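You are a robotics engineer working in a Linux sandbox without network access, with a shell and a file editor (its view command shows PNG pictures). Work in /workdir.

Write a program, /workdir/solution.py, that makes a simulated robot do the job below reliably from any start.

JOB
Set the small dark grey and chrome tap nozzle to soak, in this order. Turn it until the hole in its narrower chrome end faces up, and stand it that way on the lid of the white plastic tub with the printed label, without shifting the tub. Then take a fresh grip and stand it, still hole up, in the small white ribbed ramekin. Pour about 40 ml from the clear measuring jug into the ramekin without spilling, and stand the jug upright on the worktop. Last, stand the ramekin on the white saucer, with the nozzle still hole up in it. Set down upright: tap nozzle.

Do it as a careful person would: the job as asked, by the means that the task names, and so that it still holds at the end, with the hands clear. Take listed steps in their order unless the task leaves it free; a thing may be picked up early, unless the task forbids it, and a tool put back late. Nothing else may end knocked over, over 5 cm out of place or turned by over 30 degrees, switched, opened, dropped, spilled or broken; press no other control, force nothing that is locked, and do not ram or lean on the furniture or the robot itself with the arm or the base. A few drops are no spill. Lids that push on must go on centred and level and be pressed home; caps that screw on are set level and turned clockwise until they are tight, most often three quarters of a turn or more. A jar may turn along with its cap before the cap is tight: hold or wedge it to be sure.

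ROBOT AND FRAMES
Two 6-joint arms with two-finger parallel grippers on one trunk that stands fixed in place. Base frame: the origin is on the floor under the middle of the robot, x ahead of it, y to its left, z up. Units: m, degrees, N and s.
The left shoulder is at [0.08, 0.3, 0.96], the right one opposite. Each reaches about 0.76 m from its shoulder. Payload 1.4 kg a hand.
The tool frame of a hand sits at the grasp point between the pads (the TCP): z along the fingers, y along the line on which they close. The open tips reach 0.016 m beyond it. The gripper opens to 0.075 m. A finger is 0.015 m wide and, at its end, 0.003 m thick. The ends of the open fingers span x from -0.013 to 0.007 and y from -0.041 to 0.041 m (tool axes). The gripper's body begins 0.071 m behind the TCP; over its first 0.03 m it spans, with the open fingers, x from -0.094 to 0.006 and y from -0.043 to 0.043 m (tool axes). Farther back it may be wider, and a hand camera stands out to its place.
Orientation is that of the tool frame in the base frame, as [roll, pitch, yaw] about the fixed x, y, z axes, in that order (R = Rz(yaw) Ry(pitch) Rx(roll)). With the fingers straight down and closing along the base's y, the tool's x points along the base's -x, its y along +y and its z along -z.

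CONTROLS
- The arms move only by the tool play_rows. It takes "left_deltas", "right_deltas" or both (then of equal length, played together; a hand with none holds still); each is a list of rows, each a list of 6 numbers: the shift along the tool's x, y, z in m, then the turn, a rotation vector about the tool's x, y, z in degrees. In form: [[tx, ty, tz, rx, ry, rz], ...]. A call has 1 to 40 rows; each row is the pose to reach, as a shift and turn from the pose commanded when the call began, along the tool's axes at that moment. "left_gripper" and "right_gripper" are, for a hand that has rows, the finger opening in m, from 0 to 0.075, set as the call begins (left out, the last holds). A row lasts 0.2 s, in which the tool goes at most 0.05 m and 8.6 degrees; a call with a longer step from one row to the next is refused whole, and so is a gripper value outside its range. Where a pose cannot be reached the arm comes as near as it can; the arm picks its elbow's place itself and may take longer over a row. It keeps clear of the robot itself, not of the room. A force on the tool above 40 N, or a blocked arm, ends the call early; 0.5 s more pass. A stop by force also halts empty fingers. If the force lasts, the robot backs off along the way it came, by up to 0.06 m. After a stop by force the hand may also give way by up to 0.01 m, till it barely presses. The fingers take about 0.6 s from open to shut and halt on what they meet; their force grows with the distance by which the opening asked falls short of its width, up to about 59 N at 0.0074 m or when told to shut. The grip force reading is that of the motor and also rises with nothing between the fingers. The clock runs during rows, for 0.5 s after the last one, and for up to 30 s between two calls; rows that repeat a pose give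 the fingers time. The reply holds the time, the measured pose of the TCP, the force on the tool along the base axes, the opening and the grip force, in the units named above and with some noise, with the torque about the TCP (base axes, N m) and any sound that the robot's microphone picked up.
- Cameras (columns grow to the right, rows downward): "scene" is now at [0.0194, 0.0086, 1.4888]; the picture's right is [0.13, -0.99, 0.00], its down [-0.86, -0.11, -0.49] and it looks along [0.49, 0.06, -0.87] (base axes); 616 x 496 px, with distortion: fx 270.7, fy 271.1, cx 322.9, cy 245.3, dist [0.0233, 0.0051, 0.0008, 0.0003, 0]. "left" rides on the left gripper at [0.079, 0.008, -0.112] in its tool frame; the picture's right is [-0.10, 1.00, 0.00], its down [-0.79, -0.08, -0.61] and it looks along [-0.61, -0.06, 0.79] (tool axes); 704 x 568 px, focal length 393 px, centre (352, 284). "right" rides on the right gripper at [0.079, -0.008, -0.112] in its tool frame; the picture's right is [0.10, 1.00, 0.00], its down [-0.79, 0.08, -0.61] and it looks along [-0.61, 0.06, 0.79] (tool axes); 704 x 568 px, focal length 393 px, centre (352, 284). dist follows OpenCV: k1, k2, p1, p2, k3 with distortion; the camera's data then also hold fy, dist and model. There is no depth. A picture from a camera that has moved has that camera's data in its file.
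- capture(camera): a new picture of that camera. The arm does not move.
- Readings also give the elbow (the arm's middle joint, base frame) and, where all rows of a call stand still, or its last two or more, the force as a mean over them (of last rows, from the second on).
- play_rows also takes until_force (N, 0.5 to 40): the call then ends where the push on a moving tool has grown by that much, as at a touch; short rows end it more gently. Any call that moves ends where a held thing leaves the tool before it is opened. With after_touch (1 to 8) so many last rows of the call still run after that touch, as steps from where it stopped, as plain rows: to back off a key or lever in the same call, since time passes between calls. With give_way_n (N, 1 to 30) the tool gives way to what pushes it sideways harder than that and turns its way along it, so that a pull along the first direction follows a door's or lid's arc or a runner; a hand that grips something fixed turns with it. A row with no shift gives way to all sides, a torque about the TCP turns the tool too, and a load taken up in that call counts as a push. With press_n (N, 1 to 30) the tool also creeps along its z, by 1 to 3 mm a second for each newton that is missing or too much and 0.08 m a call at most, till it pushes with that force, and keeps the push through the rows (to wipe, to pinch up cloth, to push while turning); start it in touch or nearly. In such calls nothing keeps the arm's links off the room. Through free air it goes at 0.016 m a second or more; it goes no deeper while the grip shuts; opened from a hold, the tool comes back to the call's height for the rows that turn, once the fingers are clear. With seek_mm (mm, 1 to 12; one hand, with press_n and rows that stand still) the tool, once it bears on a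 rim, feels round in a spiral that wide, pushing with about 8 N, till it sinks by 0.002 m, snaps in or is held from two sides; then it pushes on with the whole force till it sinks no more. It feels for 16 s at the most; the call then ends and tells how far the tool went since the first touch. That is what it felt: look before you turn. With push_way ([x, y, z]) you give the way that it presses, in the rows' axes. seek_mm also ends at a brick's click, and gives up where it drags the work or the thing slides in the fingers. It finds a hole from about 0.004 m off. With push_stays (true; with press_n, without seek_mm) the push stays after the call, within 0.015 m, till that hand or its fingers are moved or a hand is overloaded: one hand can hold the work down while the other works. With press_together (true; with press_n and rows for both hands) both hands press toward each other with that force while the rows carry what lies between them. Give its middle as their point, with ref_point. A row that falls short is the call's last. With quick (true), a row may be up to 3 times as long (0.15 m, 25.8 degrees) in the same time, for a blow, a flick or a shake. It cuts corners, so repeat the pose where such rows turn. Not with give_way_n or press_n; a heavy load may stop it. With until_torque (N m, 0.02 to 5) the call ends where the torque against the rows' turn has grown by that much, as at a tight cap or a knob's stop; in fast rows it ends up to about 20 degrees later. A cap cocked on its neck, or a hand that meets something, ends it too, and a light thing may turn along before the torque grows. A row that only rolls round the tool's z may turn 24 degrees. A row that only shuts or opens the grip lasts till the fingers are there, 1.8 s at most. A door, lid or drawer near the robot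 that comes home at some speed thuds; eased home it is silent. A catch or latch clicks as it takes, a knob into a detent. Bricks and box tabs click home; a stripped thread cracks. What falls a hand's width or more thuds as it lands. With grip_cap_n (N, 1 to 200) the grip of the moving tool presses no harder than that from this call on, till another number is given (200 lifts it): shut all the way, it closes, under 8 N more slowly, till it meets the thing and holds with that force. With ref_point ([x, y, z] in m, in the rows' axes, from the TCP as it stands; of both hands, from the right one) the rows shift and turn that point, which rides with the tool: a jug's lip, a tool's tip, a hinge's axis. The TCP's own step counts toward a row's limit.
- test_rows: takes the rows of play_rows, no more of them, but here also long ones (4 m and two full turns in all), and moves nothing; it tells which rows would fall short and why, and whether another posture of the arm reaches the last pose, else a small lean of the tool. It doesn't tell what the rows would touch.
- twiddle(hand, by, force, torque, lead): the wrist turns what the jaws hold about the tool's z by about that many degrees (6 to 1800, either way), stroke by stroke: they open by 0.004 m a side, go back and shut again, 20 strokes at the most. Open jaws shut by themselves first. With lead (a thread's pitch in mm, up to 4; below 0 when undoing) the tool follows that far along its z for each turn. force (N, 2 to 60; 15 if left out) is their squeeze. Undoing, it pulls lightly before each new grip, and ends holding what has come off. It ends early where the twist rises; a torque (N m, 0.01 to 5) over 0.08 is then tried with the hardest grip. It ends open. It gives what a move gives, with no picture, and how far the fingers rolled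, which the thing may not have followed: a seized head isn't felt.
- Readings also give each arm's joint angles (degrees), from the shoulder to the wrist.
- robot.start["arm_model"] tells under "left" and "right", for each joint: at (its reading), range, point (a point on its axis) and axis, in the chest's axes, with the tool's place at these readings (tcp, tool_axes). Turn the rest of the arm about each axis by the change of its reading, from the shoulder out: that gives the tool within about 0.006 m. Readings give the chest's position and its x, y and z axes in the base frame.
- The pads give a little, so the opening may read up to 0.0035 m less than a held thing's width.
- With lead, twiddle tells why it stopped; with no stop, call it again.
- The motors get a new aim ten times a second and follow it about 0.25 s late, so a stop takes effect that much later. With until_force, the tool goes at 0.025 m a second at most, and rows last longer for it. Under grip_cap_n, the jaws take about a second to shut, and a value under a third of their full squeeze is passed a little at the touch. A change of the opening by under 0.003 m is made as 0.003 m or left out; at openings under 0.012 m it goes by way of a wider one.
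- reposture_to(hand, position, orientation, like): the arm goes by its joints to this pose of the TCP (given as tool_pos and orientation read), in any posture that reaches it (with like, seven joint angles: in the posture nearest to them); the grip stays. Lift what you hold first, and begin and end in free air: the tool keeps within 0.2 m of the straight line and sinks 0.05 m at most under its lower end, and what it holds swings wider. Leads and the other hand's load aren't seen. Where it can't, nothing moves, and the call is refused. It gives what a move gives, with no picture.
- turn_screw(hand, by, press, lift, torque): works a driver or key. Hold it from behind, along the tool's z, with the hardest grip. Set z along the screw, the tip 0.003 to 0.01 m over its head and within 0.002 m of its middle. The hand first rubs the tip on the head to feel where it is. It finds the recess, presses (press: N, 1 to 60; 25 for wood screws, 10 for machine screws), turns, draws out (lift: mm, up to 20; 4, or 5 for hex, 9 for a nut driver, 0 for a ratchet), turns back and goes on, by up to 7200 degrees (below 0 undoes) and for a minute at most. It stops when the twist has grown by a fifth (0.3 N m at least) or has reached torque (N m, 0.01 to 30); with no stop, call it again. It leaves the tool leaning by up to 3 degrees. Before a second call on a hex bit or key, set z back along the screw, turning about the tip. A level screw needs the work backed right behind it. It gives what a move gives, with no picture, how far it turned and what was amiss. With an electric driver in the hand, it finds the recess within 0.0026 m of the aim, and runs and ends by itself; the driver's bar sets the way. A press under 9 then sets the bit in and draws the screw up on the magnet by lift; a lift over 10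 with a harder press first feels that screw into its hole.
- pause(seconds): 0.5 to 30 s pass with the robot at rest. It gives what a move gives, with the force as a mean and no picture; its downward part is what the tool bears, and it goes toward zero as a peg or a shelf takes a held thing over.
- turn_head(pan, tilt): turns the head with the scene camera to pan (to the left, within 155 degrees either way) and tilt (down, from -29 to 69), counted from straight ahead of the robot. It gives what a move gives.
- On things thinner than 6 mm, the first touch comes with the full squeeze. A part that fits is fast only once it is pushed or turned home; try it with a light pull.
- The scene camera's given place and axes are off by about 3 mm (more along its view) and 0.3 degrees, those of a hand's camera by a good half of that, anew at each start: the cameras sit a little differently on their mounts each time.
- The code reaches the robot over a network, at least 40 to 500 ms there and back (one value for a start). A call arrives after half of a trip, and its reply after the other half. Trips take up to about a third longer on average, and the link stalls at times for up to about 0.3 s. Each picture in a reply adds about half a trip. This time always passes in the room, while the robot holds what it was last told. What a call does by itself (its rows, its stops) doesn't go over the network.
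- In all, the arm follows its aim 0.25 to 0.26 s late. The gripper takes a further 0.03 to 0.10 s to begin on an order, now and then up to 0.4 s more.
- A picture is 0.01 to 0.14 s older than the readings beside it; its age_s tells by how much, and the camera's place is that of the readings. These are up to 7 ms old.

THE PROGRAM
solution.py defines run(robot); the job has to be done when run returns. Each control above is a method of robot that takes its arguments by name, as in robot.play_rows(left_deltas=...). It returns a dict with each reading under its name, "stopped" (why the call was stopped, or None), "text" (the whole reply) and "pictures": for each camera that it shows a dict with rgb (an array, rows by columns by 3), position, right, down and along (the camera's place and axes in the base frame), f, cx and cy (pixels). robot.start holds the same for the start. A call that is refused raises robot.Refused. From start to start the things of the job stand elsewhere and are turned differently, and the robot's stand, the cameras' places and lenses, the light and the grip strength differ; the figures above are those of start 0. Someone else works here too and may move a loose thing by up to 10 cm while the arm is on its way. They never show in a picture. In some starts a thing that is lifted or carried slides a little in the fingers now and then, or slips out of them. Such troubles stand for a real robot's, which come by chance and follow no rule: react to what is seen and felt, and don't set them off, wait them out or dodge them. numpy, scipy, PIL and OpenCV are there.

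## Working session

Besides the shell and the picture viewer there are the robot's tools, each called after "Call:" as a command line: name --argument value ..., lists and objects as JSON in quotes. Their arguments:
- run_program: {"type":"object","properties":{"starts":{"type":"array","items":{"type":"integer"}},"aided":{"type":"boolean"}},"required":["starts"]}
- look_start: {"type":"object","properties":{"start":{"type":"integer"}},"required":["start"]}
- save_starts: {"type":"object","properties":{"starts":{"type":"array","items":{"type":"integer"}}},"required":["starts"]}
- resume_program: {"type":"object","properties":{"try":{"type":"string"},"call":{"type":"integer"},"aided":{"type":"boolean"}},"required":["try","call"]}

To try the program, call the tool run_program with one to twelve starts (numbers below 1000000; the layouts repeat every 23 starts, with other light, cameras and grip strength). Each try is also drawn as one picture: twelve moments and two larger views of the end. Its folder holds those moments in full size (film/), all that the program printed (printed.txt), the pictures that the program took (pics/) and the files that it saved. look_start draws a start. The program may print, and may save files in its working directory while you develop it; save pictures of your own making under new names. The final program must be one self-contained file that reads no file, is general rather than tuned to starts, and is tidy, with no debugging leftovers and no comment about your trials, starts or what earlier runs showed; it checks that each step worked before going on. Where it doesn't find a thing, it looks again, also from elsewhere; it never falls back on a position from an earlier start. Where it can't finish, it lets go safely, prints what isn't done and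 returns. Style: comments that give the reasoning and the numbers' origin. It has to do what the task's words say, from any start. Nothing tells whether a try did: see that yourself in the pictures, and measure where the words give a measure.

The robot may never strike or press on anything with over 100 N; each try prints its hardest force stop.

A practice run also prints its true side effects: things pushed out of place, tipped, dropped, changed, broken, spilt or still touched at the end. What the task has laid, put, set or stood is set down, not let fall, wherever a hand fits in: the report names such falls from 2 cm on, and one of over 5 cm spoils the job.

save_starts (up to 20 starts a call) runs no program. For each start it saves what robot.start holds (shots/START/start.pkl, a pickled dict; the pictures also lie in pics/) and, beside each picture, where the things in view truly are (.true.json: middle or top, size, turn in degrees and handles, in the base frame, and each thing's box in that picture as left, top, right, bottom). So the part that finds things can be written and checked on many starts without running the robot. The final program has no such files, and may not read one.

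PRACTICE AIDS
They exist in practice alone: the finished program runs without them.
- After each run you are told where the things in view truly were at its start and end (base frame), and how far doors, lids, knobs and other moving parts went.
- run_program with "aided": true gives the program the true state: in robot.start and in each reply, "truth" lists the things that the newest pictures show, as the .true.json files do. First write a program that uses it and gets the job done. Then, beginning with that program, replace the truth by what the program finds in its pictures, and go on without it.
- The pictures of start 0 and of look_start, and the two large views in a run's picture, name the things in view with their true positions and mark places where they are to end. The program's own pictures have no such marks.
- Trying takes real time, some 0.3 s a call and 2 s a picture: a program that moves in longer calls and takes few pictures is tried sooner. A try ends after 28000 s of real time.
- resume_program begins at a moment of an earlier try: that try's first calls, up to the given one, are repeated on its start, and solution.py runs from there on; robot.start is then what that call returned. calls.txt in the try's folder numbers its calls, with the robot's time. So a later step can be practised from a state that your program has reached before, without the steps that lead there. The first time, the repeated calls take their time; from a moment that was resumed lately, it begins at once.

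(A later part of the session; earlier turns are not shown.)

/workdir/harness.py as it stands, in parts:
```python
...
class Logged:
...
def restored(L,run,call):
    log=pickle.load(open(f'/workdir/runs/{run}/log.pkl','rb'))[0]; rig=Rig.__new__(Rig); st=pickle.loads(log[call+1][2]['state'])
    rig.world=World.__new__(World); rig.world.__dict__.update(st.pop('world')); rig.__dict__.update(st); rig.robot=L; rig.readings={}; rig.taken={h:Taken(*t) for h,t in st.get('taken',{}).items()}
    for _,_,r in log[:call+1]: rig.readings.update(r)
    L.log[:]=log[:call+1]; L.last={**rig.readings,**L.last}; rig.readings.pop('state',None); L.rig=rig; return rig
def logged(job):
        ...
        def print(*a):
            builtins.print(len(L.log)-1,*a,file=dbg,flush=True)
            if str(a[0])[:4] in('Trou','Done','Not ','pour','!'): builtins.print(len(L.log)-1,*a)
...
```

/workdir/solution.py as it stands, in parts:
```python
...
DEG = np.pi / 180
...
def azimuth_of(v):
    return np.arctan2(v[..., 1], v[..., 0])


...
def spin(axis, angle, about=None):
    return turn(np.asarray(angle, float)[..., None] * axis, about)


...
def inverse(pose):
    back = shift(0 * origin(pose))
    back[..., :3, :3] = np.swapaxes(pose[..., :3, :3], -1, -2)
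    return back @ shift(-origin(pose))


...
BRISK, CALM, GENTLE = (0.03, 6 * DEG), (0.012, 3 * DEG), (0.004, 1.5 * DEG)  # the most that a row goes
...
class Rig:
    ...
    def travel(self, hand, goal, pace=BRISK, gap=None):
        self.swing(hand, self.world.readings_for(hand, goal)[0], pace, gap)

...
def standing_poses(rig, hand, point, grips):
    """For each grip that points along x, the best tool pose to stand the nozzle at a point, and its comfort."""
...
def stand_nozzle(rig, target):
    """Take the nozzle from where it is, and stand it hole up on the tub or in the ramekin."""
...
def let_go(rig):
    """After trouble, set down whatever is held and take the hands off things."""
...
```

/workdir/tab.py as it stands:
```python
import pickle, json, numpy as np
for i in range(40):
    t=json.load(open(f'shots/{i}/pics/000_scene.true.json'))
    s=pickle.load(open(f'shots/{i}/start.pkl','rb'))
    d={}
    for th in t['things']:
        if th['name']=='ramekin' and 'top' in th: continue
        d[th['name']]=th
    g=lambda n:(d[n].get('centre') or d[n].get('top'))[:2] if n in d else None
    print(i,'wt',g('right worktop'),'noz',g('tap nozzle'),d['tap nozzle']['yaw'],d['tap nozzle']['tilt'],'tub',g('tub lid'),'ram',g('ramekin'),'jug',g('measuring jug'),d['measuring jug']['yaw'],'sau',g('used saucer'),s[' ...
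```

```bash
cd /workdir && cat src/p8_pour.py src/p9_ramekin.py; cat ed.py; cat dev.py; cat ev.py
```

```text
# ---------------------------------------------------------------- pouring

AMOUNT, ENOUGH = 40, 34  # ml; to less than the second, more is added


def watch(rig, hand, pourer, heading):
    """Put a hand's camera where it sees into the ramekin from across the jug, clear of the pour."""
    world = rig.world
    target = world.where("ramekin") + 0.035 * Z
    poses, cost = rig.vantages(hand, target, 0.24, 20 * DEG, heading + np.pi - 20 * DEG)
    comfort = rig.comfort(hand, poses, OPEN, 0.06)
    sight = target + np.linspace(0.2, 1, 12)[:, None] * (origin(poses @ world.mounts[hand]) - target)[:, None]
    comfort = np.minimum(comfort, world.room(sight, 0.04, ["ramekin", "nozzle", "worktop"]) / 0.01)
    poses, cost, comfort = poses[comfort > 0.3], cost[comfort > 0.3], comfort[comfort > 0.3]
    body = rig.body(hand, world.readings_for(hand, poses)[0], OPEN)
    for jug in pouring(landing(world, heading), heading, np.array([0, 45, 70, 85]) * DEG):
        q = world.readings_for(pourer, jug @ HANDLE_GRIP)[0]
        comfort = np.minimum(comfort, apart(body, rig.body(pourer, q, 0.01, ("jug", inverse(HANDLE_GRIP)))) / 0.06)
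    if not (comfort > 0.3).any():
        raise Trouble("no place to watch the pour from")
    rig.travel(hand, poses[np.argmin(cost + 10 * np.maximum(0.6 - comfort, 0))], gap=OPEN)
    return rig.view(hand)


def check_jug_hold(rig, hand, view):
    """Measure in the other hand's picture how the jug hangs in the fingers: it droops, and it may slide."""
    tool, hold = rig.tool(hand), rig.held[hand][1]
    view = copy(view)
    view.free = view.with_loads

    def pose(z):
        return tool @ nudge(np.eye(4), z) @ hold

    def traces(z):
        uv = view.project(carry(pose(z), JUG_RIM))
        clear = sample(view.free, uv) > 0
        return [Trace("jug", view, lambda z: view.project(carry(pose(z), JUG_RIM[clear])),
                      loop_normals(uv)[clear], "line", 5.0, 1.5)]

    z = fit_hold(traces, "jug", 0.005, 4 * DEG)
    if z is not None:
        rig.held[hand] = "jug", inverse(tool) @ pose(z)


def water_level(world, view):
    """How high above its foot the water stands in the ramekin, 0 if none shows.

    The water is bluish, which makes a step in colour on the far inner wall.
    """
    ramekin = world.pose("ramekin")
    around = azimuth_of(origin(ramekin) - origin(view.pose)) + np.arange(-70, 71, 2) * DEG
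    heights = np.arange(0.008, 0.044, 0.00025)  # from the floor up
    uv = view.project(origin(ramekin) + RAMEKIN_INSIDE * level(around) + heights[:, None, None] * Z)
    shown = view.free & view.cover(carry(ramekin, circle(RAMEKIN_INSIDE, 0.046)), -1)
    for part in NOZZLE_PARTS:
        shown &= 1 - view.cover(carry(world.pose("nozzle"), part[::4]), 2)
    red, _, blue = np.moveaxis(sample(view.rgb, uv) + 5, -1, 0)
    tint, shown = np.log(blue / red), sample(shown.astype(np.float32), uv) > 0.99
    window = np.repeat([1, -1], 16) / 16  # 4 mm below a height less 4 mm above it
    steps = np.lib.stride_tricks.sliding_window_view(tint, 32, 0) @ window
    valid = np.lib.stride_tricks.sliding_window_view(shown, 32, 0).all(-1)
    response = (steps * valid).sum(1) / np.maximum(valid.sum(1), 6)
    best = response.argmax()
    if DEBUG: view.debug = heights[best + 16] * 1e3, response[best], valid[best].sum(), valid[4].sum(), response[np.abs(np.arange(len(response)) - best) > 16].max()
    return heights[best + 16] if response[best] > 0.032 else 0.0


def volume_in(world, view):
    """The water in the ramekin in ml, by a line through amounts that were poured out and measured."""
    return max(water_level(world, view) - 0.0118, 0) * 3840


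def line_up(rig, hand, eye):
    """Bring the jug beside the ramekin, under the other hand's eye. Returns the azimuth to pour toward."""
    world = rig.world

    def still_there(view):
        if not spot(rig, view, "ramekin"):
            survey(rig, ["ramekin"])
            return False
        return np.linalg.norm(world.where("ramekin") - before) < 0.015

    for _ in range(4):
        before = world.where("ramekin")
        heading, comfort = plan_pour(rig, hand, inverse(rig.held[hand][1]))
        if comfort < 0.1:
            raise Trouble("the jug can't reach the ramekin")
        if still_there(watch(rig, eye, hand, heading)):
            rig.lift(hand, CARRIED)
            rig.ferry(hand, pouring(landing(world, heading), heading, 0.0))
            if still_there(rig.view(eye)):
                return heading
    raise Trouble("can't get the jug and the ramekin together")


def pour(rig, hand, eye):
    """Tilt the jug step by step till the ramekin holds the amount. Returns what it holds in the end."""
    world = rig.world
    heading = line_up(rig, hand, eye)
    place, target, tilt = world.where("ramekin"), landing(world, heading), DRY_TILT

    def tool_at(tilts):
        return pouring(target, heading, tilts) @ inverse(rig.held[hand][1])

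    def gauge():
        view = rig.view(eye)
        if not world.see(view, "nozzle").get("ramekin") or np.linalg.norm(world.where("ramekin") - place) > 0.008:
            raise Trouble("lost sight of the ramekin")
        return view, volume_in(world, view)

    try:
        rig.follow(hand, tool_at(np.linspace(0, tilt, 10)))
        view, volume = gauge()
        check_jug_hold(rig, hand, view)
        rig.settle(hand, tool_at(tilt))
        if DEBUG: print('   dry', np.array(view.debug).round(3), JUGERR(rig))
        # A degree of tilt lifts about 15 ml above the lip. That runs off as over a weir, at 0.05 ml/s
        # times its amount to the power of 1.5. A halt takes nearly as long as from one picture to the
        # next, so nearly the last rise is still to come.
        flow, time = 0.0, rig.readings["time"]
        while volume < ENOUGH and tilt < 85 * DEG:
            rise = 0.0
            while volume + 0.9 * rise < AMOUNT - 1 and tilt < 85 * DEG:
                on_its_way = (flow / 0.05) ** (2 / 3)
                tilt += np.clip((AMOUNT + 3 - volume - on_its_way) / 15, 0, 1) * DEG
                rig.follow(hand, tool_at([tilt]), GENTLE)
                view, now = gauge()
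                rise = max(now - volume, 0) * (1 if volume else 0.6)  # the first 10 ml were a puddle that didn't show
                flow, time, volume = rise / (rig.readings["time"] - time), rig.readings["time"], now
                if DEBUG and now > 0: print(f"   t{time:.1f} tilt {tilt / DEG:.1f} {volume:.1f} ml flow {flow:.1f}", np.array(view.debug).round(3))
            rig.follow(hand, tool_at([tilt - 5 * DEG]))
            volume, time = gauge()[1], rig.readings["time"]
            if DEBUG: print('   halt', volume)
    finally:
        if hand in rig.held:
            if DEBUG: print('   end', JUGERR(rig))
            rig.follow(hand, tool_at(np.linspace(angle_between(rig.load(hand)[:3, 2], Z), 0, 15)[1:]))
    return volume


def fill_ramekin(rig):
    """Pour the amount into the ramekin, and stand the jug where it was."""
    world, hand, eye = rig.world, "left", "right"
    volume = volume_in(world, keep_nozzle_up(rig))
    if volume < ENOUGH:
        rig.park(eye)
        take_jug(rig, hand)
        volume = pour(rig, hand, eye)
        put_back(rig, hand)
    rig.park(hand)
    if DEBUG: print('poured', volume, SHOW('jug'))
    survey(rig, ["jug"])  # only an upright jug shows its rim as a level ring
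    if volume < ENOUGH:
        raise Trouble(f"the ramekin holds only {volume:.0f} ml")
# ---------------------------------------------------------------- the ramekin

OVER_SAUCER = 0.034  # clears the saucer's rim by 1.4 cm


def plan_ramekin(rig, hand, way):
    """A pinch on the ramekin's wall (it is wider than the jaws open), and its pose on the saucer.

    Returns their merit, the grip, and that pose from the saucer's seat.
    """
    world = rig.world
    ramekin, middle = world.pose("ramekin"), seat(world, "saucer")
    around = np.arange(-180, 180, 3) * DEG
    pitch = np.array([30, 40, 48, 53, 57, 60]) * DEG  # beyond these the camera would touch the worktop
    grips = wall_grip(0.042, 0.046, around, way, pitch[:, None], 0.015)

    def comfort(poses, ignore, wanted):
        return rig.comfort(hand, poses, WALL_GAP, wanted, ["ramekin", *ignore])

    tools = ramekin @ grips
    take = np.minimum(comfort(raised_by([0, 0.045], tools[:, :, None]), ["nozzle"], 0.012).min(-1),
                      comfort(tools, [], 0.006) + 0.3)  # the nozzle leaves little room
    # The saucer may be at the very end of the arm's reach. Only then may the ramekin stay a little
    # short of its middle, where it rests on the edge of the well.
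    short = np.array([0, 0.004, 0.008])
    places = shift(-short[:, None] * level(azimuth_of(middle - arm_base(hand)))) @ shift(-origin(ramekin)) @ ramekin
    tools = shift(middle) @ places @ grips[:, :, None]
    put = comfort(raised_by([0, 0.028], tools[..., None, :, :]), ["nozzle"], 0.015).min(-1)
    put = np.where(short > 0, np.minimum(put, 0.3 - 15 * short), put)
    turns = wrap(around - around[:, None])
    both = np.minimum(take[:, :, None], put.max(-1)[:, None])
    merit = both - 0.1 * np.abs(turns) - 0.3 * pitch[:, None, None]
    k, a, b = np.unravel_index(np.argmax(merit), merit.shape)
    if both[k, a, b] < 0.1:
        return -np.inf, None, None
    place = places[put[k, b].argmax()] @ spin(Z, turns[a, b])
    path, cost = rig.route(hand, ("ramekin", inverse(grips[k, a])), raised_by(OVER_SAUCER, ramekin),
                           shift(world.where("saucer") + OVER_SAUCER * Z) @ place, ["ramekin", "nozzle", "saucer"])
    if DEBUG: print(f"ramekin {hand} {way} p{pitch[k] / DEG:.0f} turn {turns[a, b] / DEG:.0f} take {take[k, a]:.2f} put {put[k, b].max():.2f} short {short[put[k, b].argmax()]} cost {cost:.0f} top {(path @ inverse(grips[k, a]))[:, 2, 3].max() - WORKTOP:.3f} room {rig.room(hand, world.readings_for(hand, path)[0], .01, ('ramekin', inverse(grips[k, a])), ['ramekin', 'nozzle', 'saucer', 'worktop']).min():.3f} ease {world.ease(hand, path).min() / DEG:.1f}")
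    return merit[k, a, b] - cost / 400, grips[k, a], place


def stand_ramekin(rig):
    """Carry the ramekin to the saucer, with whichever hand has the better way."""
    world = rig.world
    visit(rig, "right", "saucer", 0.3, 35 * DEG)
    view = keep_nozzle_up(rig)
    if DEBUG: print('volume', volume_in(world, view), np.array(view.debug).round(3))
    plans = [(*plan_ramekin(rig, hand, way), hand) for hand in SIDE for way in (-1, 1)]
    merit, grip, place, hand = max(plans, key=lambda plan: plan[0])
    if not np.isfinite(merit):
        raise Trouble("no grip on the ramekin reaches to the saucer")
    rig.park(OTHER[hand])
    if hand == "left":
        visit(rig, hand, "saucer", 0.3, 35 * DEG)
        visit(rig, hand, "ramekin")
    reach_for(rig, hand, "ramekin", grip, WALL_GAP, raised_by)
    rig.take(hand, "ramekin", (0.004, 0.012), 200)
    del world.floor["nozzle"]  # it rides along
    rig.lift(hand, OVER_SAUCER)
    rig.ferry(hand, shift(world.where("saucer") + OVER_SAUCER * Z) @ place, ["saucer"])
    if not in_place(rig, hand, "saucer"):
        raise Trouble("the saucer is not where it was")
    rig.set_down(hand, shift(seat(world, "saucer")) @ place, seat(world, "saucer")[2])
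    if DEBUG: print('left', SHOW('ramekin', 'saucer', 'nozzle'))


def check_result(rig):
    """Look the finished job over with the hands clear."""
    world = rig.world
    rig.park("left")
    view = keep_nozzle_up(rig)
    if DEBUG: print('volume', volume_in(world, view), np.array(view.debug).round(3), (world.where("ramekin") - world.where("saucer")) * 1e3)
    if world.feature("ramekin") != "rim" or np.linalg.norm(world.where("ramekin") - seat(world, "saucer")) > 0.02:
        stand_ramekin(rig)
        raise Trouble("the ramekin had to be stood on the saucer again")
    rig.park("right")


# ---------------------------------------------------------------- the job

STEPS = [
    ("find the things", prepare),
    ("stand the nozzle hole up on the tub's lid", lambda rig: stand_nozzle(rig, "tub")),
    ("stand the nozzle in the ramekin", lambda rig: stand_nozzle(rig, "ramekin")),
    ("pour 40 ml into the ramekin and stand the jug up", fill_ramekin),
    ("stand the ramekin on the saucer", stand_ramekin),
    ("check the result", check_result),
]
TRIES = 5


def let_go(rig):
    """After trouble, set down whatever is held and take the hands off things."""
    for hand in SIDE:
        for _ in range(3):
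            try:
                if hand in rig.held:
                    put_back(rig, hand)
                elif not rig.parked(hand):
                    rig.withdraw(hand)
                break
            except (Trouble, rig.robot.Refused) as trouble:
                print(f"Trouble in letting go: {trouble}.")


def run(robot):
    rig = Rig(robot)
    for number, (text, step) in enumerate(STEPS):
        for _ in range(TRIES):
            try:
                step(rig)
                break
            except (Trouble, robot.Refused) as trouble:
                print(f"Trouble ({text}): {trouble}.")
                let_go(rig)
        else:
            print("Not done: " + "; ".join(text for text, _ in STEPS[number:]) + ".")
            return
    print("Done.")
def sub(f,a,b,n=1):
    f={'G':'src/p1_geom.py','V':'src/p2_view.py','S':'src/p3_shapes.py','W':'src/p4_world.py','F':'src/p4b_find.py','M':'src/p5_motion.py','N':'src/p6_nozzle.py','J':'src/p7_jug.py','P':'src/p8_pour.py','R':'src/p9_ramekin.py'}.get(f,f)
    s=open(f).read(); assert s.count(a)>=1,(f,a); assert n==0 or s.count(a)==n,(f,a,s.count(a)); open(f,'w').write(s.replace(a,b))
import glob,pickle,json,sys,time
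for f in sorted(glob.glob('/workdir/src/p*.py')): exec(compile(open(f).read(),f,'exec'))
from mont import mont
np.set_printoptions(precision=4,suppress=True,linewidth=170)
def draw(im,uv,col=(0,255,0),s=1,off=(0,0),r=1):
    for u,v in np.reshape(uv,(-1,2))-off:
        if abs(u)<5000 and abs(v)<5000: cv2.circle(im,(int(round((u+.5)*s-.5)),int(round((v+.5)*s-.5))),r,col,-1)
def bgr(v,g=1): return (255*(v.rgb[...,::-1]/255.)**g).astype(np.uint8).copy()
def load(run): return pickle.load(open(f'/workdir/runs/{run}/log.pkl','rb'))
def tru(r,name):
    t=[x for x in r['truth'] if x['name']==name and (name=='used saucer' or 'centre' in x)]
    return t[0] if t else None
def crop(v,uv,half,size,g=1,pts=(),flip=True):
    c=np.round(uv).astype(int); im=cv2.copyMakeBorder(bgr(v,g),400,400,400,400,0); c=np.clip(c,-200,800); x,y=c-half
    im=cv2.resize(im[y+400:y+400+2*half,x+400:x+400+2*half],(size,size),interpolation=cv2.INTER_CUBIC)
    for p,col in zip(pts,[(0,255,0),(0,0,255),(255,255,0),(255,0,255)]*3): draw(im,p,col,size/(2*half),(x,y))
    return im[::-1,::-1].copy() if flip and v.camera!='scene' else im
NAMES={'bowl':'noodle bowl','tub':'tub lid','ramekin':'ramekin','saucer':'used saucer','jug':'measuring jug','nozzle':'tap nozzle'}
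def tpos(r,n):
    t=tru(r,NAMES[n]) or (tru(r,'saucer') if n=='saucer' else None)
    return None if t is None else np.array(t.get('centre') or t['top'])
def readq(r,h): return np.array(r[h+'_joint angles'])[JOINTS]*DEG
def mkworld(r):
    return World({h:inverse(forward(h,readq(r,h))[0])@View(h,r['pictures'][h]).given for h in SIDE})
def mkview(W,r,mask=True):
    h=list(r['pictures'])[0]; v=View(h,r['pictures'][h])
    if h!='scene':
        v.q=readq(r,h); v.gap=r[h+'_finger_gap']
        if mask:
            for p in hand_parts(v.gap): v.free&=1-v.cover(p,5,W.mount(h))
    v.pose=W.camera(v,W.x)
    return v
def shot(st): return pickle.load(open(f'/workdir/shots/{st}/start.pkl','rb'))
def shot_truth(st):
    T=json.load(open(glob.glob(f"/workdir/shots/{st}/**/*scene.true.json",recursive=True)[0])); return {'truth':T if isinstance(T,list) else T.get('things',T)}
def true_world(st):
    W=mkworld(shot(st)); T=shot_truth(st)
    for n in RINGS:
        p=tpos(T,n)
        if p is None: p=tpos(T,'nozzle')-[.005,-.002,0]
        W.put(n,p[:2])
    j=tru(T,'measuring jug'); yaw=j['yaw']*DEG; W.put('jug',np.r_[(np.array(j['centre'])-.0145*level(np.array(yaw)))[:2],yaw]); return W
def load2(run):
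    """list of (control, args, merged reply with pictures)"""
    import os
    log,notes=pickle.load(open(f'/workdir/runs/{run}/log.pkl','rb')); fs=sorted((f for f in os.listdir(f'/workdir/runs/{run}/pics') if f.endswith('.png')),key=lambda f:int(f.split('_')[0]))
    by={c:[f for f in fs if f.endswith(c+'.png')] for c in('left','right','scene')}
    for _,_,r in log[::-1]:
        for c,p in (r.get('pictures') or {}).items(): p['file']=f'/workdir/runs/{run}/pics/'+by[c].pop() if by[c] else None
    for c,p in log[0][2]['pictures'].items(): p['file']=p['file'] or '/workdir/start0/pics/000_%s.png'%c
    out=[];m={}
    for name,kw,r in log:
        m={**m,**r,'pictures':r.get('pictures') or {}}; out.append((name,kw,m))
    return out,notes
def withpics(r):
    return {**r,'pictures':{c:{**p,'rgb':cv2.imread(p['file'])[...,::-1]} for c,p in r['pictures'].items()}}
def jugpose(t):
    return shift(t['centre'])@spin(Z,t['yaw']*DEG)@spin(Y,-t['tilt']*DEG)@shift([-.0145,0,-.0725])

class FakeRobot:
    def __init__(s,start): s.start=start
def rig_at(L,i):
    """rig with the state just before call i+1, and the readings of call i"""
    rig=Rig(FakeRobot(withpics(L[0][2]))); st=pickle.loads(L[min(i+1,len(L)-1)][2]['state'])
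    rig.world.__dict__.update(st.pop('world')); rig.__dict__.update(st); rig.readings=dict(L[i][2]); rig.swaying=False; rig.taken={h:Taken(*t) for h,t in st.get('taken',{}).items()} or {h:Taken(0,0,0,0) for h in SIDE}; return rig
def view_at(L,i,rig=None):
    rig=rig or rig_at(L,i-1); r=withpics(L[i][2]); rig.robot.capture=lambda camera:r; return rig,rig.view(list(r['pictures'])[0])

SHOW=JUGERR=lambda *a:''
# ev.py run... : moves of things while not held, and slides in the hand
from dev import *
for run in sys.argv[1:]:
  for d in sorted(glob.glob(f'runs/{run}*')):
    L,_=load2(d[5:]); last={}; out=[]
    for i,(n,kw,r) in enumerate(L):
        if not r.get('state'): continue
        st=pickle.loads(r['state']); held={v[0] for v in st['held'].values()}
        if 'ramekin' in held: held.add('nozzle')
        for t in r.get('truth',[]):
            if 'centre' not in t or t['name'] in('tub lid',): continue
            k={v:k for k,v in NAMES.items()}.get(t['name'],t['name']); c=np.array(t['centre'])
            if k in last and k not in held and last[k][3] not in ('held',):
                dd=c-last[k][0]; dy=wrap((t.get('yaw',0)-last[k][1])*DEG)/DEG
                if np.linalg.norm(dd)>.0035 or abs(dy)>8: out.append(f"  {last[k][2]}->{i} {n[:4]} {'L' if 'left_deltas' in kw else 'R'} {k} {(dd*1e3).round().astype(int)} y{dy:.0f} t{t.get('tilt')} grip {kw.get('right_gripper',kw.get('left_gripper'))}")
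            last[k]=c,t.get('yaw',0),i,'held' if k in held else ''
        if r.get('stopped') and n!='capture' and (i==0 or L[i-1][2].get('stopped')!=r['stopped']): out.append(f"  {i} stopped {r['stopped']}")
    print(d[5:]); print('\n'.join(out))
```

```bash
cd /workdir && python3 tab.py | head -30; cat runs/019_start102/dbg.txt | head -60; cat tl.py
```

```text
0 wt [0.72, -0.15] noz [0.555, -0.302] 159.0 95 tub [0.483, -0.085] ram [0.42, 0.084] jug [0.507, 0.323] -115.0 sau [0.662, -0.02] [7.5, 60.7] [0.3032, 0.2999, 0.8921] 271
1 wt [0.72, -0.15] noz [0.555, -0.302] 159.0 95 tub [0.541, -0.116] ram [0.525, 0.018] jug [0.458, 0.299] -83.0 sau [0.68, 0.0] [8.7, 44.0] [0.2993, 0.2434, 0.885] 308
2 wt [0.72, -0.2] noz [0.555, -0.352] 159.0 95 tub [0.474, -0.095] ram [0.455, 0.087] jug [0.478, 0.292] 36.0 sau [0.716, -0.154] [-1.5, 60.2] [0.3067, 0.3026, 0.8851] 241
3 wt [0.72, -0.15] noz [0.555, -0.302] 159.0 95 tub [0.438, -0.038] ram [0.444, 0.13] jug [0.463, 0.309] 19.0 sau [0.66, 0.028] [6.7, 53.1] [0.2941, 0.3757, 0.8633] 299
4 wt [0.72, -0.15] noz [0.555, -0.302] 159.0 95 tub [0.443, -0.069] ram [0.549, 0.118] jug [0.474, 0.292] -33.0 sau [0.655, -0.065] [5.0, 56.3] [0.2985, 0.2464, 0.8841] 287
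5 wt [0.72, -0.15] noz [0.555, -0.302] 159.0 95 tub [0.418, -0.032] ram [0.552, 0.063] jug [0.496, 0.259] -100.0 sau [0.685, -0.087] [7.1, 50.7] [0.3069, 0.3003, 0.8855] 319
6 wt [0.72, -0.15] noz [0.555, -0.302] 159.0 95 tub [0.453, -0.133] ram [0.456, 0.061] jug [0.48, 0.291] 107.0 sau [0.66, -0.096] [3.7, 53.6] [0.3061, 0.303, 0.8854] 277
7 wt [0.72, -0.25] noz [0.555, -0.402] 159.0 95 tub [0.485, -0.18] ram [0.452, -0.045] jug [0.482, 0.192] -25.0 sau [0.732, -0.176] [2.9, 59.3] [0.3064, 0.2997, 0.8847] 277
8 wt [0.67, -0.2] noz [0.505, -0.352] 159.0 95 tub [0.432, -0.135] ram [0.434, -0.01] jug [0.441, 0.333] 58.0 sau [0.606, -0.025] [3.4, 47.5] [0.4853, 0.1961, 0.8888] 242
9 wt [0.67, -0.15] noz [0.505, -0.302] 159.0 95 tub [0.468, -0.109] ram [0.478, 0.028] jug [0.408, 0.275] -126.0 sau [0.63, 0.0] [6.4, 52.7] [0.4972, 0.3008, 0.8847] 243
10 wt [0.72, -0.15] noz [0.555, -0.302] 159.0 95 tub [0.424, -0.049] ram [0.428, 0.068] jug [0.486, 0.221] -157.0 sau [0.661, -0.03] [6.2, 58.5] [0.3065, 0.3, 0.8851] 322
11 wt [0.72, -0.15] noz [0.555, -0.302] 159.0 95 tub [0.537, -0.038] ram [0.416, 0.074] jug [0.472, 0.28] -160.0 sau [0.723, -0.094] [10.0, 53.8] [0.3783, 0.4089, 0.8855] 256
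12 wt [0.72, -0.15] noz [0.555, -0.302] 159.0 95 tub [0.499, -0.061] ram [0.453, 0.073] jug [0.446, 0.282] -68.0 sau [0.709, -0.077] [6.9, 47.6] [0.2369, 0.4624, 1.0344] 299
13 wt [0.72, -0.15] noz [0.555, -0.302] 159.0 95 tub [0.494, -0.118] ram [0.546, 0.066] jug [0.476, 0.331] 161.0 sau [0.68, 0.0] [10.9, 47.7] [0.2972, 0.246, 0.886] 303
14 wt [0.72, -0.2] noz [0.555, -0.352] 159.0 95 tub [0.486, -0.092] ram [0.485, 0.031] jug [0.489, 0.195] -165.0 sau [0.677, -0.099] [-0.1, 46.6] [0.3055, 0.3001, 0.8845] 272
15 wt [0.72, -0.15] noz [0.555, -0.302] 159.0 95 tub [0.464, -0.105] ram [0.457, 0.028] jug [0.477, 0.241] 166.0 sau [0.699, -0.094] [6.6, 49.7] [0.3786, 0.4074, 0.8863] 240
16 wt [0.72, -0.05] noz [0.555, -0.202] 159.0 95 tub [0.457, -0.028] ram [0.508, 0.109] jug [0.479, 0.277] 107.0 sau [0.672, 0.0] [4.3, 47.5] [0.3021, 0.3001, 0.8914] 270
17 wt [0.72, -0.15] noz [0.555, -0.302] 159.0 95 tub [0.534, -0.132] ram [0.423, 0.042] jug [0.531, 0.289] -89.0 sau [0.709, -0.055] [6.7, 48.1] [0.305, 0.2982, 0.8857] 297
18 wt [0.67, -0.15] noz [0.505, -0.302] 159.0 95 tub [0.438, -0.095] ram [0.491, 0.096] jug [0.431, 0.349] 124.0 sau [0.63, 0.0] [6.9, 45.3] [0.4825, 0.1976, 0.8878] 266
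19 wt [0.72, -0.15] noz [0.555, -0.302] 159.0 95 tub [0.532, -0.097] ram [0.52, 0.043] jug [0.5, 0.263] -60.0 sau [0.699, -0.057] [2.4, 54.6] [0.3066, 0.3014, 0.8848] 229
20 wt [0.72, -0.2] noz [0.555, -0.352] 159.0 95 tub [0.462, -0.181] ram [0.443, 0.022] jug [0.522, 0.233] -68.0 sau [0.627, -0.105] [1.0, 57.1] [0.3058, 0.2993, 0.8854] 313
21 wt [0.67, -0.25] noz [0.505, -0.402] 159.0 95 tub [0.378, -0.178] ram [0.413, -0.032] jug [0.452, 0.139] 85.0 sau [0.609, -0.099] [5.9, 46.3] [0.3975, 0.3032, 0.8852] 234
22 wt [0.72, -0.15] noz [0.555, -0.302] 159.0 95 tub [0.423, -0.109] ram [0.512, 0.054] jug [0.463, 0.276] 160.0 sau [0.709, -0.09] [13.3, 56.8] [0.3777, 0.4093, 0.8843] 233
23 wt [0.72, -0.15] noz [0.555, -0.302] 159.0 95 tub [0.483, -0.085] ram [0.42, 0.084] jug [0.507, 0.323] -115.0 sau [0.662, -0.02] [6.3, 51.3] [0.303, 0.2991, 0.8918] 303
24 wt [0.72, -0.15] noz [0.555, -0.302] 159.0 95 tub [0.541, -0.116] ram [0.525, 0.018] jug [0.458, 0.299] -83.0 sau [0.68, 0.0] [13.5, 59.8] [0.3, 0.2458, 0.8851] 228
25 wt [0.72, -0.2] noz [0.555, -0.352] 159.0 95 tub [0.474, -0.095] ram [0.455, 0.087] jug [0.478, 0.292] 37.0 sau [0.716, -0.154] [6.0, 58.0] [0.3065, 0.3002, 0.8853] 233
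26 wt [0.72, -0.15] noz [0.555, -0.302] 159.0 95 tub [0.438, -0.038] ram [0.444, 0.13] jug [0.46, 0.31] 19.0 sau [0.66, 0.028] [6.5, 47.5] [0.2928, 0.3784, 0.8636] 322
27 wt [0.72, -0.15] noz [0.555, -0.302] 159.0 95 tub [0.443, -0.069] ram [0.549, 0.118] jug [0.474, 0.292] -33.0 sau [0.655, -0.065] [9.2, 47.9] [0.2984, 0.2462, 0.884] 297
28 wt [0.72, -0.15] noz [0.555, -0.302] 159.0 95 tub [0.418, -0.032] ram [0.552, 0.063] jug [0.496, 0.259] -100.0 sau [0.685, -0.087] [10.8, 51.5] [0.3069, 0.2987, 0.8862] 297
29 wt [0.72, -0.15] noz [0.555, -0.302] 159.0 95 tub [0.453, -0.133] ram [0.456, 0.061] jug [0.48, 0.291] 107.0 sau [0.66, -0.096] [10.9, 52.1] [0.3059, 0.3003, 0.8853] 300
6 jug [ 0.4989  0.2272 -2.7193] 0.85 0.8 jug:[0.486, 0.221, 0.922] y-157 t0
17 nozzle bowl [0.39, 0.8]
17 plan 70.0 180.0 9.0 0.0 0.7071067811921239 1.0
20   confirm nozzle right {'bowl': False, 'nozzle': True} [-0.0606  0.0328]
22   at [0.5203 0.3498 0.6447] [-0.1713  0.0207 -0.0011] [ 0.5545 -0.274   0.8785] nozzle:[0.555, -0.302, 0.876] y159 t95
23 gap 0.0316 nozzle:[0.554, -0.302, 0.876] y157 t95
28   hold [-3.0329 -0.3322 -1.3983] [ 0.29   -0.0618  0.7647] {'nozzle': (47, 37)}
28   est [ 0.4209 -0.0482  1.0215] 1.2565579681268604 nozzle:[0.424, -0.049, 1.018] y-58 t1
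29   confirm tub right {'bowl': True, 'saucer': True, 'ramekin': True} [0.0813 0.1121]
30   confirm tub scene {'bowl': True, 'saucer': True} [0.0749 0.108 ]
34    press [ 0.9456 -0.8878  1.5788] 1.9
36 stood [ 0.4226 -0.0498  0.9466] 1.1407220560772453 nozzle:[0.426, -0.05, 0.974] y-57 t0
37 left nozzle:[0.426, -0.05, 0.974] y-57 t0 lid:[0.424, -0.049, 0.936] y-8 t0
40 nozzle tub [0.76, 0.56]
46 nozzle tub [0.79, 0.47]
46 plan 35.0 0.0 40.0 0.0 1.0 1.0
51   at [-0.8048  0.1574  0.0185] [ 0.0378 -0.1244 -0.1325] [ 0.4221 -0.0514  0.945 ] nozzle:[0.426, -0.05, 0.974] y-57 t0
52 gap 0.0316 nozzle:[0.427, -0.052, 0.974] y-57 t0
56   hold [-0.7594 -0.0188  1.5345] [ 0.059   0.3426 -0.0642] {'nozzle': (73, 61)}
56   est [0.4263 0.069  0.9389] 0.18914199697678172 nozzle:[0.429, 0.069, 0.939] y-68 t0
61    press [-0.0769  1.2973 -0.8155] -1.0
63 stood [0.4257 0.0693 0.8572] 0.2835027065143796 nozzle:[0.43, 0.07, 0.887] y-62 t0
64 left nozzle:[0.43, 0.07, 0.887] y-62 t0 ramekin:[0.428, 0.068, 0.873] y98 t0
67 nozzle ramekin [1.0, 0.57]
70 nozzle ramekin [1.0, 0.58]
77   jug [0.4953 0.2268] -156.5342528684044 0.95 0.9333333333333333 jug:[0.486, 0.221, 0.922] y-157 t0
80   jug [0.4951 0.2262] -155.75507807736935 0.9833333333333333 0.9333333333333333 jug:[0.486, 0.221, 0.922] y-157 t0
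80 turn -59.99999999999999 -1 24.0 -90.0 0.7007884238278049 1.0 23.329247295760517
85   at [-0.6619 -0.4978 -1.2872] [-0.0139  0.3414 -0.1359] [0.4952 0.2271 0.85  ] jug:[0.486, 0.221, 0.922] y-157 t0
86 gap 0.0031 jug:[0.487, 0.221, 0.923] y-159 t1
92    press [-2.0704  1.5962  3.8194] 4.8
94 stood [0.4932 0.2287 0.8538] 0.3717547425054418 jug:[0.492, 0.246, 0.922] y111 t0
98   jug [0.4937 0.2327] 111.61078304229964 0.9666666666666667 1.0 jug:[0.492, 0.246, 0.922] y111 t0
101   jug [0.4936 0.2328] 111.20396131000415 0.9666666666666667 0.8 jug:[0.492, 0.246, 0.922] y111 t0
104   confirm jug left {} [0. 0.]
109   at [-1.2753  0.6613 -0.2898] [-0.2118  0.072   0.041 ] [0.4937 0.233  0.85  ] jug:[0.492, 0.246, 0.922] y111 t0
110 gap 0.0095 jug:[0.493, 0.245, 0.923] y111 t1
120   jug hold [ 0.2493  0.3519 -1.7134] [1.0376 0.3418 0.8232] {'jug': (87, 70)} lip [ 2.1308  0.9667 -4.3403]
120    dry [ 8.     0.041 25.    25.     0.002] jug true-est [0. 0. 1.] tilt 50 est 48.8
158    t270.3 tilt 70.8 10.4 ml flow 9.4 [14.5    0.054 35.    26.     0.01 ]
160    t271.7 tilt 70.8 23.8 ml flow 9.6 [18.     0.077 37.    26.     0.024]
162    t273.2 tilt 70.8 28.6 ml flow 3.2 [19.25   0.086 38.    26.     0.021]
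164    t274.6 tilt 70.8 35.3 ml flow 4.8 [21.     0.085 38.    26.     0.023]
166    t276.1 tilt 70.8 44.0 ml flow 5.8 [23.25   0.067 38.    27.     0.019]
166    end jug true-est [ 1. -1.  1.] tilt 72 est 71.0
175    press [ 0.5427  0.2455 -0.0327] -0.6
177 stood [0.4943 0.2332 0.85  ] 0.352904745269661 jug:[0.494, 0.25, 0.922] y111 t0
179 poured 44.92800000000007 jug:[0.494, 0.25, 0.922] y111 t0
182 jug [0.4954 0.236  2.0115] 0.925 0.8 jug:[0.494, 0.25, 0.922] y111 t0
188 nozzle ramekin [1.0, 0.6]
188 volume 46.84800000000007 [24.     0.108 37.    36.     0.012]
188 ramekin right -1 p48 turn 0 take 1.00 put 1.00 short 0.0 cost 66 top 0.089 room 0.022 ease 15.7
188 ramekin right 1 p53 turn 12 take 1.00 put 1.00 short 0.0 cost 57 top 0.034 room 0.016 ease 12.2
195   at [ 1.0522 -0.33   -0.1338] [ 0.1597  0.0566 -0.1461] [0.4249 0.0683 0.85  ] ramekin:[0.428, 0.068, 0.873] y98 t0
196 gap 0.0073 ramekin:[0.427, 0.069, 0.873] y97 t0
206    press [-1.8189 -0.029   5.7649] 6.3
208 stood [ 0.6565 -0.0296  0.8618] 0.27272998461721215 ramekin:[0.659, -0.03, 0.879] y97 t0
209 left ramekin:[0.659, -0.03, 0.879] y97 t0 saucer:[0.661, -0.03, 0.86] y-95 t0 nozzle:[0.662, -0.028, 0.893] y-64 t0
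212 nozzle ramekin [0.85, 0.54]
212 volume 42.048000000000066 [22.75   0.114 30.     0.     0.017] [-0.4491  1.1495  6.    ]
from dev import *
run=sys.argv[1]; a,b=int(sys.argv[2]),int(sys.argv[3]); names=sys.argv[4:] or ['nozzle']
L,_=load2(run)
for i,(n,kw,r) in enumerate(L):
    if not a<=i<=b: continue
    h='left' if 'left_deltas' in kw else 'right'
    s=' '.join(f"{t['centre']} y{t['yaw']:.0f} t{t['tilt']}" for m in names for t in [tru(r,NAMES[m])] if t) if 'truth' in r else ''
    print(i,n[:4],kw.get('camera') or h[0]+str(len(kw.get(h+'_deltas',[]))),round(r['time'],1),r[h+'_tool_pos'],r[h+'_orientation'],r[h+'_finger_gap'],r[h+'_force'],s)
```

```bash
cd /workdir && cat > e11.py <<'EOF'
def job(L):
    rig=restored(L,'019_start102',28); rig.swaying=False; world=rig.world; h='right'
    def drop(at):
        grip = inverse(rig.held[h][1]); grip = spin(Z, -azimuth_of(grip[:3, 2])) @ grip
        p,c=standing_poses(rig,h,np.array(at),grip[None]); print('!',c)
        rig.travel(h,p[0]@spin(Y,25*DEG),CALM)
        L.play_rows(right_deltas=[[0]*6]*3,right_gripper=.05)
        try: rig.grip(h,0.0)
        except Trouble as t: print('!',t,SHOW('nozzle'))
    drop([.53,-.14,.96])
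    let_go(rig)
    for k in range(3):
        try: stand_nozzle(rig,'tub'); print('!ok'); break
        except Trouble as t: print('Trouble',t); let_go(rig)
run=logged(job)
EOF
cat src/p*.py harness.py e11.py > solution.py
```

```text
(no output)
```

Call:
resume_program --try "019_start102" --call 28 --aided true

```text
start 102: the program ran to its end; ended at 295 s after 113 calls; force stops 1, the hardest at 40 N; side effects: tap nozzle was dropped, not set down; picture: runs/021_start102/film.png
truly, at the start (base frame, m): tap nozzle middle [0.555, -0.302, 0.876], turned 159.0 degrees; tub lid middle [0.424, -0.049, 0.936], turned -8.0 degrees; ramekin top [0.428, 0.068, 0.858], turned 98.0 degrees; measuring jug middle [0.486, 0.221, 0.922], turned -157.0 degrees; ramekin middle [0.428, 0.068, 0.873], turned 98.0 degrees; right worktop top [0.72, -0.15, 0.85], turned -90.0 degrees; used saucer top [0.661, -0.03, 0.856], turned -95.0 degrees; noodle bowl middle [0.55, -0.3, 0.892], turned -90.0 degrees; scouring paste tub middle [0.424, -0.049, 0.896], turned -8.0 degrees; top drawer middle [0.674, 0.25, 0.734], slid to 0.0 (shut 0.0, open 0.575); teaspoon middle [0.685, 0.205, 0.857], turned -68.0 degrees; tumbler middle [0.715, 0.325, 0.896], turned -90.0 degrees; mug middle [0.695, 0.42, 0.897], turned 145.0 degrees; left food cupboard door middle [0.429, -0.251, 0.486], turned to 0.0 degrees (shut 0.0, open 108.0); saucer middle [0.661, -0.03, 0.86], turned -95.0 degrees; sink plug middle [0.688, 0.533, 0.865], turned -90.0 degrees
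truly, at the end (base frame, m): tap nozzle middle [0.615, -0.026, 0.881], turned 95.0 degrees; tub lid middle [0.424, -0.049, 0.936], turned -8.0 degrees; ramekin top [0.428, 0.068, 0.858], turned 98.0 degrees; measuring jug middle [0.486, 0.221, 0.922], turned -157.0 degrees; ramekin middle [0.428, 0.068, 0.873], turned 98.0 degrees; right worktop top [0.72, -0.15, 0.85], turned -90.0 degrees; noodle bowl middle [0.55, -0.3, 0.892], turned -90.0 degrees; kettle switch middle [0.793, -0.377, 0.888], turned to 0.0 degrees (shut 0.0, open 14.0); kettle lid middle [0.891, -0.325, 1.065], turned to -0.0 degrees (shut 0.0, open 82.0); kettle middle [0.89, -0.353, 0.964], turned -90.0 degrees; scouring paste tub middle [0.424, -0.049, 0.896], turned -8.0 degrees; kettle base middle [0.89, -0.322, 0.861], turned -90.0 degrees; saucer middle [0.663, -0.029, 0.86], turned -93.0 degrees; kitchen scale tare button middle [0.875, -0.129, 0.869], slid to -0.0 (shut 0.0, open 0.002); electric pot heat dial middle [0.793, -0.68, 0.902], turned to 210.0 degrees (shut 210.0, open 0.0)
truly, parts that move: top drawer slides from 0 (shut) to 575 (open) mm: 0 at the start, 0 to 0 on the way, 0 at the end; left food cupboard door turns from 0 (shut) to 108 (open) degrees: 0 at the start, 0 to 0 on the way, 0 at the end; kitchen scale tare button slides from 0 (shut) to 2 (open) mm: -0 at the start, -0 to -0 on the way, -0 at the end; kettle lid turns from 0 (shut) to 82 (open) degrees: -0 at the start, -0 to -0 on the way, -0 at the end; kettle switch turns from 0 (shut) to 14 (open) degrees: 0 at the start, 0 to 0 on the way, 0 at the end; electric pot heat dial turns from 210 (shut) to 0 (open) degrees: 210 at the start, 210 to 210 on the way, 210 at the end
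28 ! [1.]
33 ! the nozzle slipped out of the right hand nozzle:[0.615, -0.026, 0.881] y95 t78
54 Trouble a move was stopped: stopped in row 4 (right hand): the force on the tool passed its limit at 40 N (the readings are from after the stop); the commanded pose is now the measured one
73 Trouble no grip on the nozzle can be reached
140 Trouble can't find the nozzle
```

```bash
cd /workdir && cat runs/021_start102/dbg.txt; python3 ev.py 021; python3 tl.py 021_start102 40 58 nozzle
```

```text
28 ! [1.]
33 ! the nozzle slipped out of the right hand nozzle:[0.615, -0.026, 0.881] y95 t78
54 Trouble a move was stopped: stopped in row 4 (right hand): the force on the tool passed its limit at 40 N (the readings are from after the stop); the commanded pose is now the measured one
54    withdraw 2 [6 8 8 8 8] [-5.5489  3.2072  3.6926  3.9083  3.9502]
61 nozzle None [0.6205 0.0296 0.85  ] [(0.32, array([ 0.625 , -0.0159, -0.009 ])), (0.55, array([ 0.6219, -0.0255,  3.0269]))] nozzle:[0.615, -0.026, 0.881] y95 t78
64 nozzle saucer [ 0.6596 -0.0304  0.856 ] [(0.35, array([ 0.6191, -0.0288,  0.0044])), (0.44, array([ 0.6246, -0.0331,  0.3905]))] nozzle:[0.615, -0.026, 0.881] y95 t78
67 nozzle saucer [ 0.6598 -0.03    0.856 ] [(0.46, array([ 0.6366, -0.0007, -0.0105])), (0.55, array([ 0.6433, -0.0141,  0.8416]))] nozzle:[0.615, -0.026, 0.881] y95 t78
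70 nozzle ramekin [0.4259 0.0677 0.858 ] [(0.33, array([0.4053, 0.0548, 0.    ])), (0.51, array([ 0.4148,  0.0486, -1.3644]))] nozzle:[0.615, -0.026, 0.881] y95 t78
73 nozzle ramekin [0.4259 0.0678 0.858 ] [(0.38, array([ 0.4202,  0.066 , -0.    ])), (0.77, array([ 0.413 ,  0.0453, -2.7317]))] nozzle:[0.615, -0.026, 0.881] y95 t78
73 plan 80.0 180.0 14.999999999999998 0.0 -0.5000000237487257 1.0
73 Trouble no grip on the nozzle can be reached
80 nozzle ramekin [0.426  0.0679 0.858 ] [(0.4, array([ 0.4172,  0.0824, -0.    ])), (0.44, array([ 0.4097,  0.0516, -1.6853]))] nozzle:[0.615, -0.026, 0.881] y95 t78
83 nozzle ramekin [0.426  0.0679 0.858 ] [(0.4, array([ 0.4116,  0.0698, -0.    ])), (0.53, array([ 0.4062,  0.0522, -1.8524]))] nozzle:[0.615, -0.026, 0.881] y95 t78
86 nozzle None [0.4393 0.0575 0.85  ] [(0.4, array([0.3617, 0.073 , 0.0125])), (0.48, array([0.4379, 0.1054, 0.0614]))] nozzle:[0.615, -0.026, 0.881] y95 t78
89 nozzle tub [ 0.4221 -0.0492  0.945 ] [(0.3, array([ 0.4632, -0.0036, -0.0017])), (0.22, array([ 0.4599, -0.0217,  2.2198]))] nozzle:[0.615, -0.026, 0.881] y95 t78
92 nozzle tub [ 0.4221 -0.0492  0.945 ] [(0.0, None), (0.43, array([ 0.462 , -0.0155,  2.0267]))] nozzle:[0.615, -0.026, 0.881] y95 t78
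95 nozzle None [ 0.4393 -0.0825  0.85  ] [(0.32, array([ 0.3935, -0.0757,  0.0021])), (0.56, array([ 0.4039, -0.0591,  1.9752]))] nozzle:[0.615, -0.026, 0.881] y95 t78
98 nozzle None [0.5793 0.0575 0.85  ] [(0.39, array([ 0.6507, -0.0244,  0.0008])), (0.55, array([ 0.6239, -0.0241,  3.0239]))] nozzle:[0.615, -0.026, 0.881] y95 t78
101 nozzle None [0.4393 0.1975 0.85  ] [(0.39, array([0.4583, 0.2133, 0.0027])), (0.49, array([ 0.4684,  0.1949, -0.1482]))] nozzle:[0.615, -0.026, 0.881] y95 t78
104 nozzle saucer [ 0.6613 -0.0297  0.856 ] [(0.39, array([ 0.6417, -0.0138, -0.0012])), (0.64, array([ 0.6179, -0.0268, -0.1921]))] nozzle:[0.615, -0.026, 0.881] y95 t78
107 nozzle saucer [ 0.6613 -0.0297  0.856 ] [(0.45, array([ 0.6374, -0.0201,  0.0129])), (0.63, array([ 0.6178, -0.0265, -0.2102]))] nozzle:[0.615, -0.026, 0.881] y95 t78
110 nozzle None [ 0.5793 -0.0825  0.85  ] [(0.42, array([ 0.5716, -0.0475, -0.0027])), (0.57, array([ 0.6278, -0.0162,  2.7018]))] nozzle:[0.615, -0.026, 0.881] y95 t78
113 nozzle None [0.5793 0.1975 0.85  ] [(0.51, array([ 0.6609,  0.2556, -0.0045])), (0.42, array([ 0.6552,  0.2763, -1.3011]))] nozzle:[0.615, -0.026, 0.881] y95 t78
116 nozzle None [ 0.4393 -0.2225  0.85  ] [(0.2, array([ 0.4042, -0.1346, -0.005 ])), (0.27, array([ 0.4824, -0.3114, -1.4645]))] nozzle:[0.615, -0.026, 0.881] y95 t78
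119 nozzle None [ 0.5793 -0.2225  0.85  ] [(0.24, array([ 0.5454, -0.185 , -0.0079])), (0.24, array([ 0.5574, -0.1336,  1.4432]))] nozzle:[0.615, -0.026, 0.881] y95 t78
122 nozzle None [ 0.7193 -0.0825  0.85  ] [(0.35, array([ 0.6347, -0.0101, -0.0034])), (0.48, array([ 0.629 , -0.0303,  0.2515]))] nozzle:[0.615, -0.026, 0.881] y95 t78
125 nozzle bowl [ 0.5487 -0.3009  0.857 ] [(0.0, None), (0.0, None)] nozzle:[0.615, -0.026, 0.881] y95 t78
128 nozzle bowl [ 0.5487 -0.3008  0.857 ] [(0.0, None), (0.0, None)] nozzle:[0.615, -0.026, 0.881] y95 t78
131 nozzle None [ 0.7193 -0.2225  0.85  ] [(0.26, array([ 0.7753, -0.2237,  0.007 ])), (0.39, array([ 0.7968, -0.2703, -2.4322]))] nozzle:[0.615, -0.026, 0.881] y95 t78
134 nozzle None [ 0.4393 -0.3625  0.85  ] [(0.2, array([ 0.4724, -0.3461,  0.0002])), (0.27, array([ 0.4864, -0.3333,  1.8158]))] nozzle:[0.615, -0.026, 0.881] y95 t78
137 nozzle None [ 0.5793 -0.3625  0.85  ] [(0.13, array([ 0.5196, -0.4106,  0.0004])), (0.18, array([ 0.548 , -0.4411, -1.9203]))] nozzle:[0.615, -0.026, 0.881] y95 t78
140 nozzle None [ 0.7193 -0.3625  0.85  ] [(0.28, array([ 0.7681, -0.3758,  0.0044])), (0.47, array([ 0.799 , -0.3665,  2.3546]))] nozzle:[0.615, -0.026, 0.881] y95 t78
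140 Trouble can't find the nozzle
021_start102
  54 stopped stopped in row 4 (right hand): the force on the tool passed its limit at 40 N (the readings are from after the stop); the commanded pose is now the measured one
40 turn r0 94.0 [0.6708, -0.3856, 1.278] [-21.4, 61.0, -27.5] 0.075 [6.1, -0.9, 1.3] [0.615, -0.026, 0.881] y95 t78
41 capt scene 94.0 [0.6708, -0.3856, 1.278] [-21.4, 61.0, -27.5] 0.075 [6.1, -0.9, 1.3] [0.615, -0.026, 0.881] y95 t78
42 play r40 97.5 [0.6256, -0.1134, 1.1754] [-50.4, 24.9, -15.2] 0.075 [-7.2, -0.9, -0.4] [0.615, -0.026, 0.881] y95 t78
43 play r4 98.8 [0.6556, -0.1149, 1.1171] [-58.1, 27.8, -27.7] 0.075 [-5.4, -1.3, 2.9] [0.615, -0.026, 0.881] y95 t78
44 paus r0 100.1 [0.6555, -0.1145, 1.1166] [-58.2, 27.8, -27.6] 0.075 [-1.2, 0.1, 0.3] [0.615, -0.026, 0.881] y95 t78
45 capt right 100.1 [0.6555, -0.1145, 1.1166] [-58.2, 27.8, -27.6] 0.075 [-1.2, 0.1, 0.3] [0.615, -0.026, 0.881] y95 t78
46 play r40 101.6 [0.6438, -0.1145, 1.1314] [-54.8, 21.5, -24.7] 0.075 [-4.7, -0.7, 1.0] [0.615, -0.026, 0.881] y95 t78
47 play r16 105.3 [0.5679, -0.4761, 0.9845] [37.3, 72.0, 29.5] 0.075 [-0.3, 1.3, 2.6] [0.615, -0.026, 0.881] y95 t78
48 turn r0 106.4 [0.5678, -0.4761, 0.9846] [37.2, 72.0, 29.5] 0.075 [0.8, -0.3, 2.8] [0.615, -0.026, 0.881] y95 t78
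49 capt scene 106.4 [0.5678, -0.4761, 0.9846] [37.2, 72.0, 29.5] 0.075 [0.8, -0.3, 2.8] [0.615, -0.026, 0.881] y95 t78
50 play r40 107.9 [0.5704, -0.4671, 0.986] [34.2, 71.4, 27.5] 0.075 [-2.5, 0.2, 5.9] [0.615, -0.026, 0.881] y95 t78
51 play r6 109.7 [0.5466, -0.3707, 0.9605] [-68.6, 84.2, -70.7] 0.075 [3.4, -1.9, 1.9] [0.615, -0.026, 0.881] y95 t78
52 paus r0 111.0 [0.5465, -0.3706, 0.9601] [-69.7, 84.3, -71.8] 0.075 [5.4, -2.4, 3.7] [0.615, -0.026, 0.881] y95 t78
53 capt right 111.0 [0.5465, -0.3706, 0.9601] [-69.7, 84.3, -71.8] 0.075 [5.4, -2.4, 3.7] [0.615, -0.026, 0.881] y95 t78
54 play r39 112.6 [0.5409, -0.3871, 0.9763] [-19.1, 81.2, -23.0] 0.075 [0.7, -0.9, 0.2] [0.615, -0.026, 0.881] y95 t78
55 play r8 114.8 [0.504, -0.3844, 1.0024] [-21.3, 82.3, -25.5] 0.075 [3.3, 0.0, -2.4] [0.615, -0.026, 0.881] y95 t78
56 play r23 120.2 [0.3777, -0.0644, 1.0137] [178.0, 26.1, -146.2] 0.075 [-1.7, -2.7, -3.6] [0.615, -0.026, 0.881] y95 t78
57 paus r0 121.4 [0.3778, -0.0645, 1.0136] [178.0, 26.1, -146.2] 0.075 [-3.1, -1.7, -2.3] [0.615, -0.026, 0.881] y95 t78
58 capt right 121.4 [0.3778, -0.0645, 1.0136] [178.0, 26.1, -146.2] 0.075 [-3.1, -1.7, -2.3] [0.615, -0.026, 0.881] y95 t78
```

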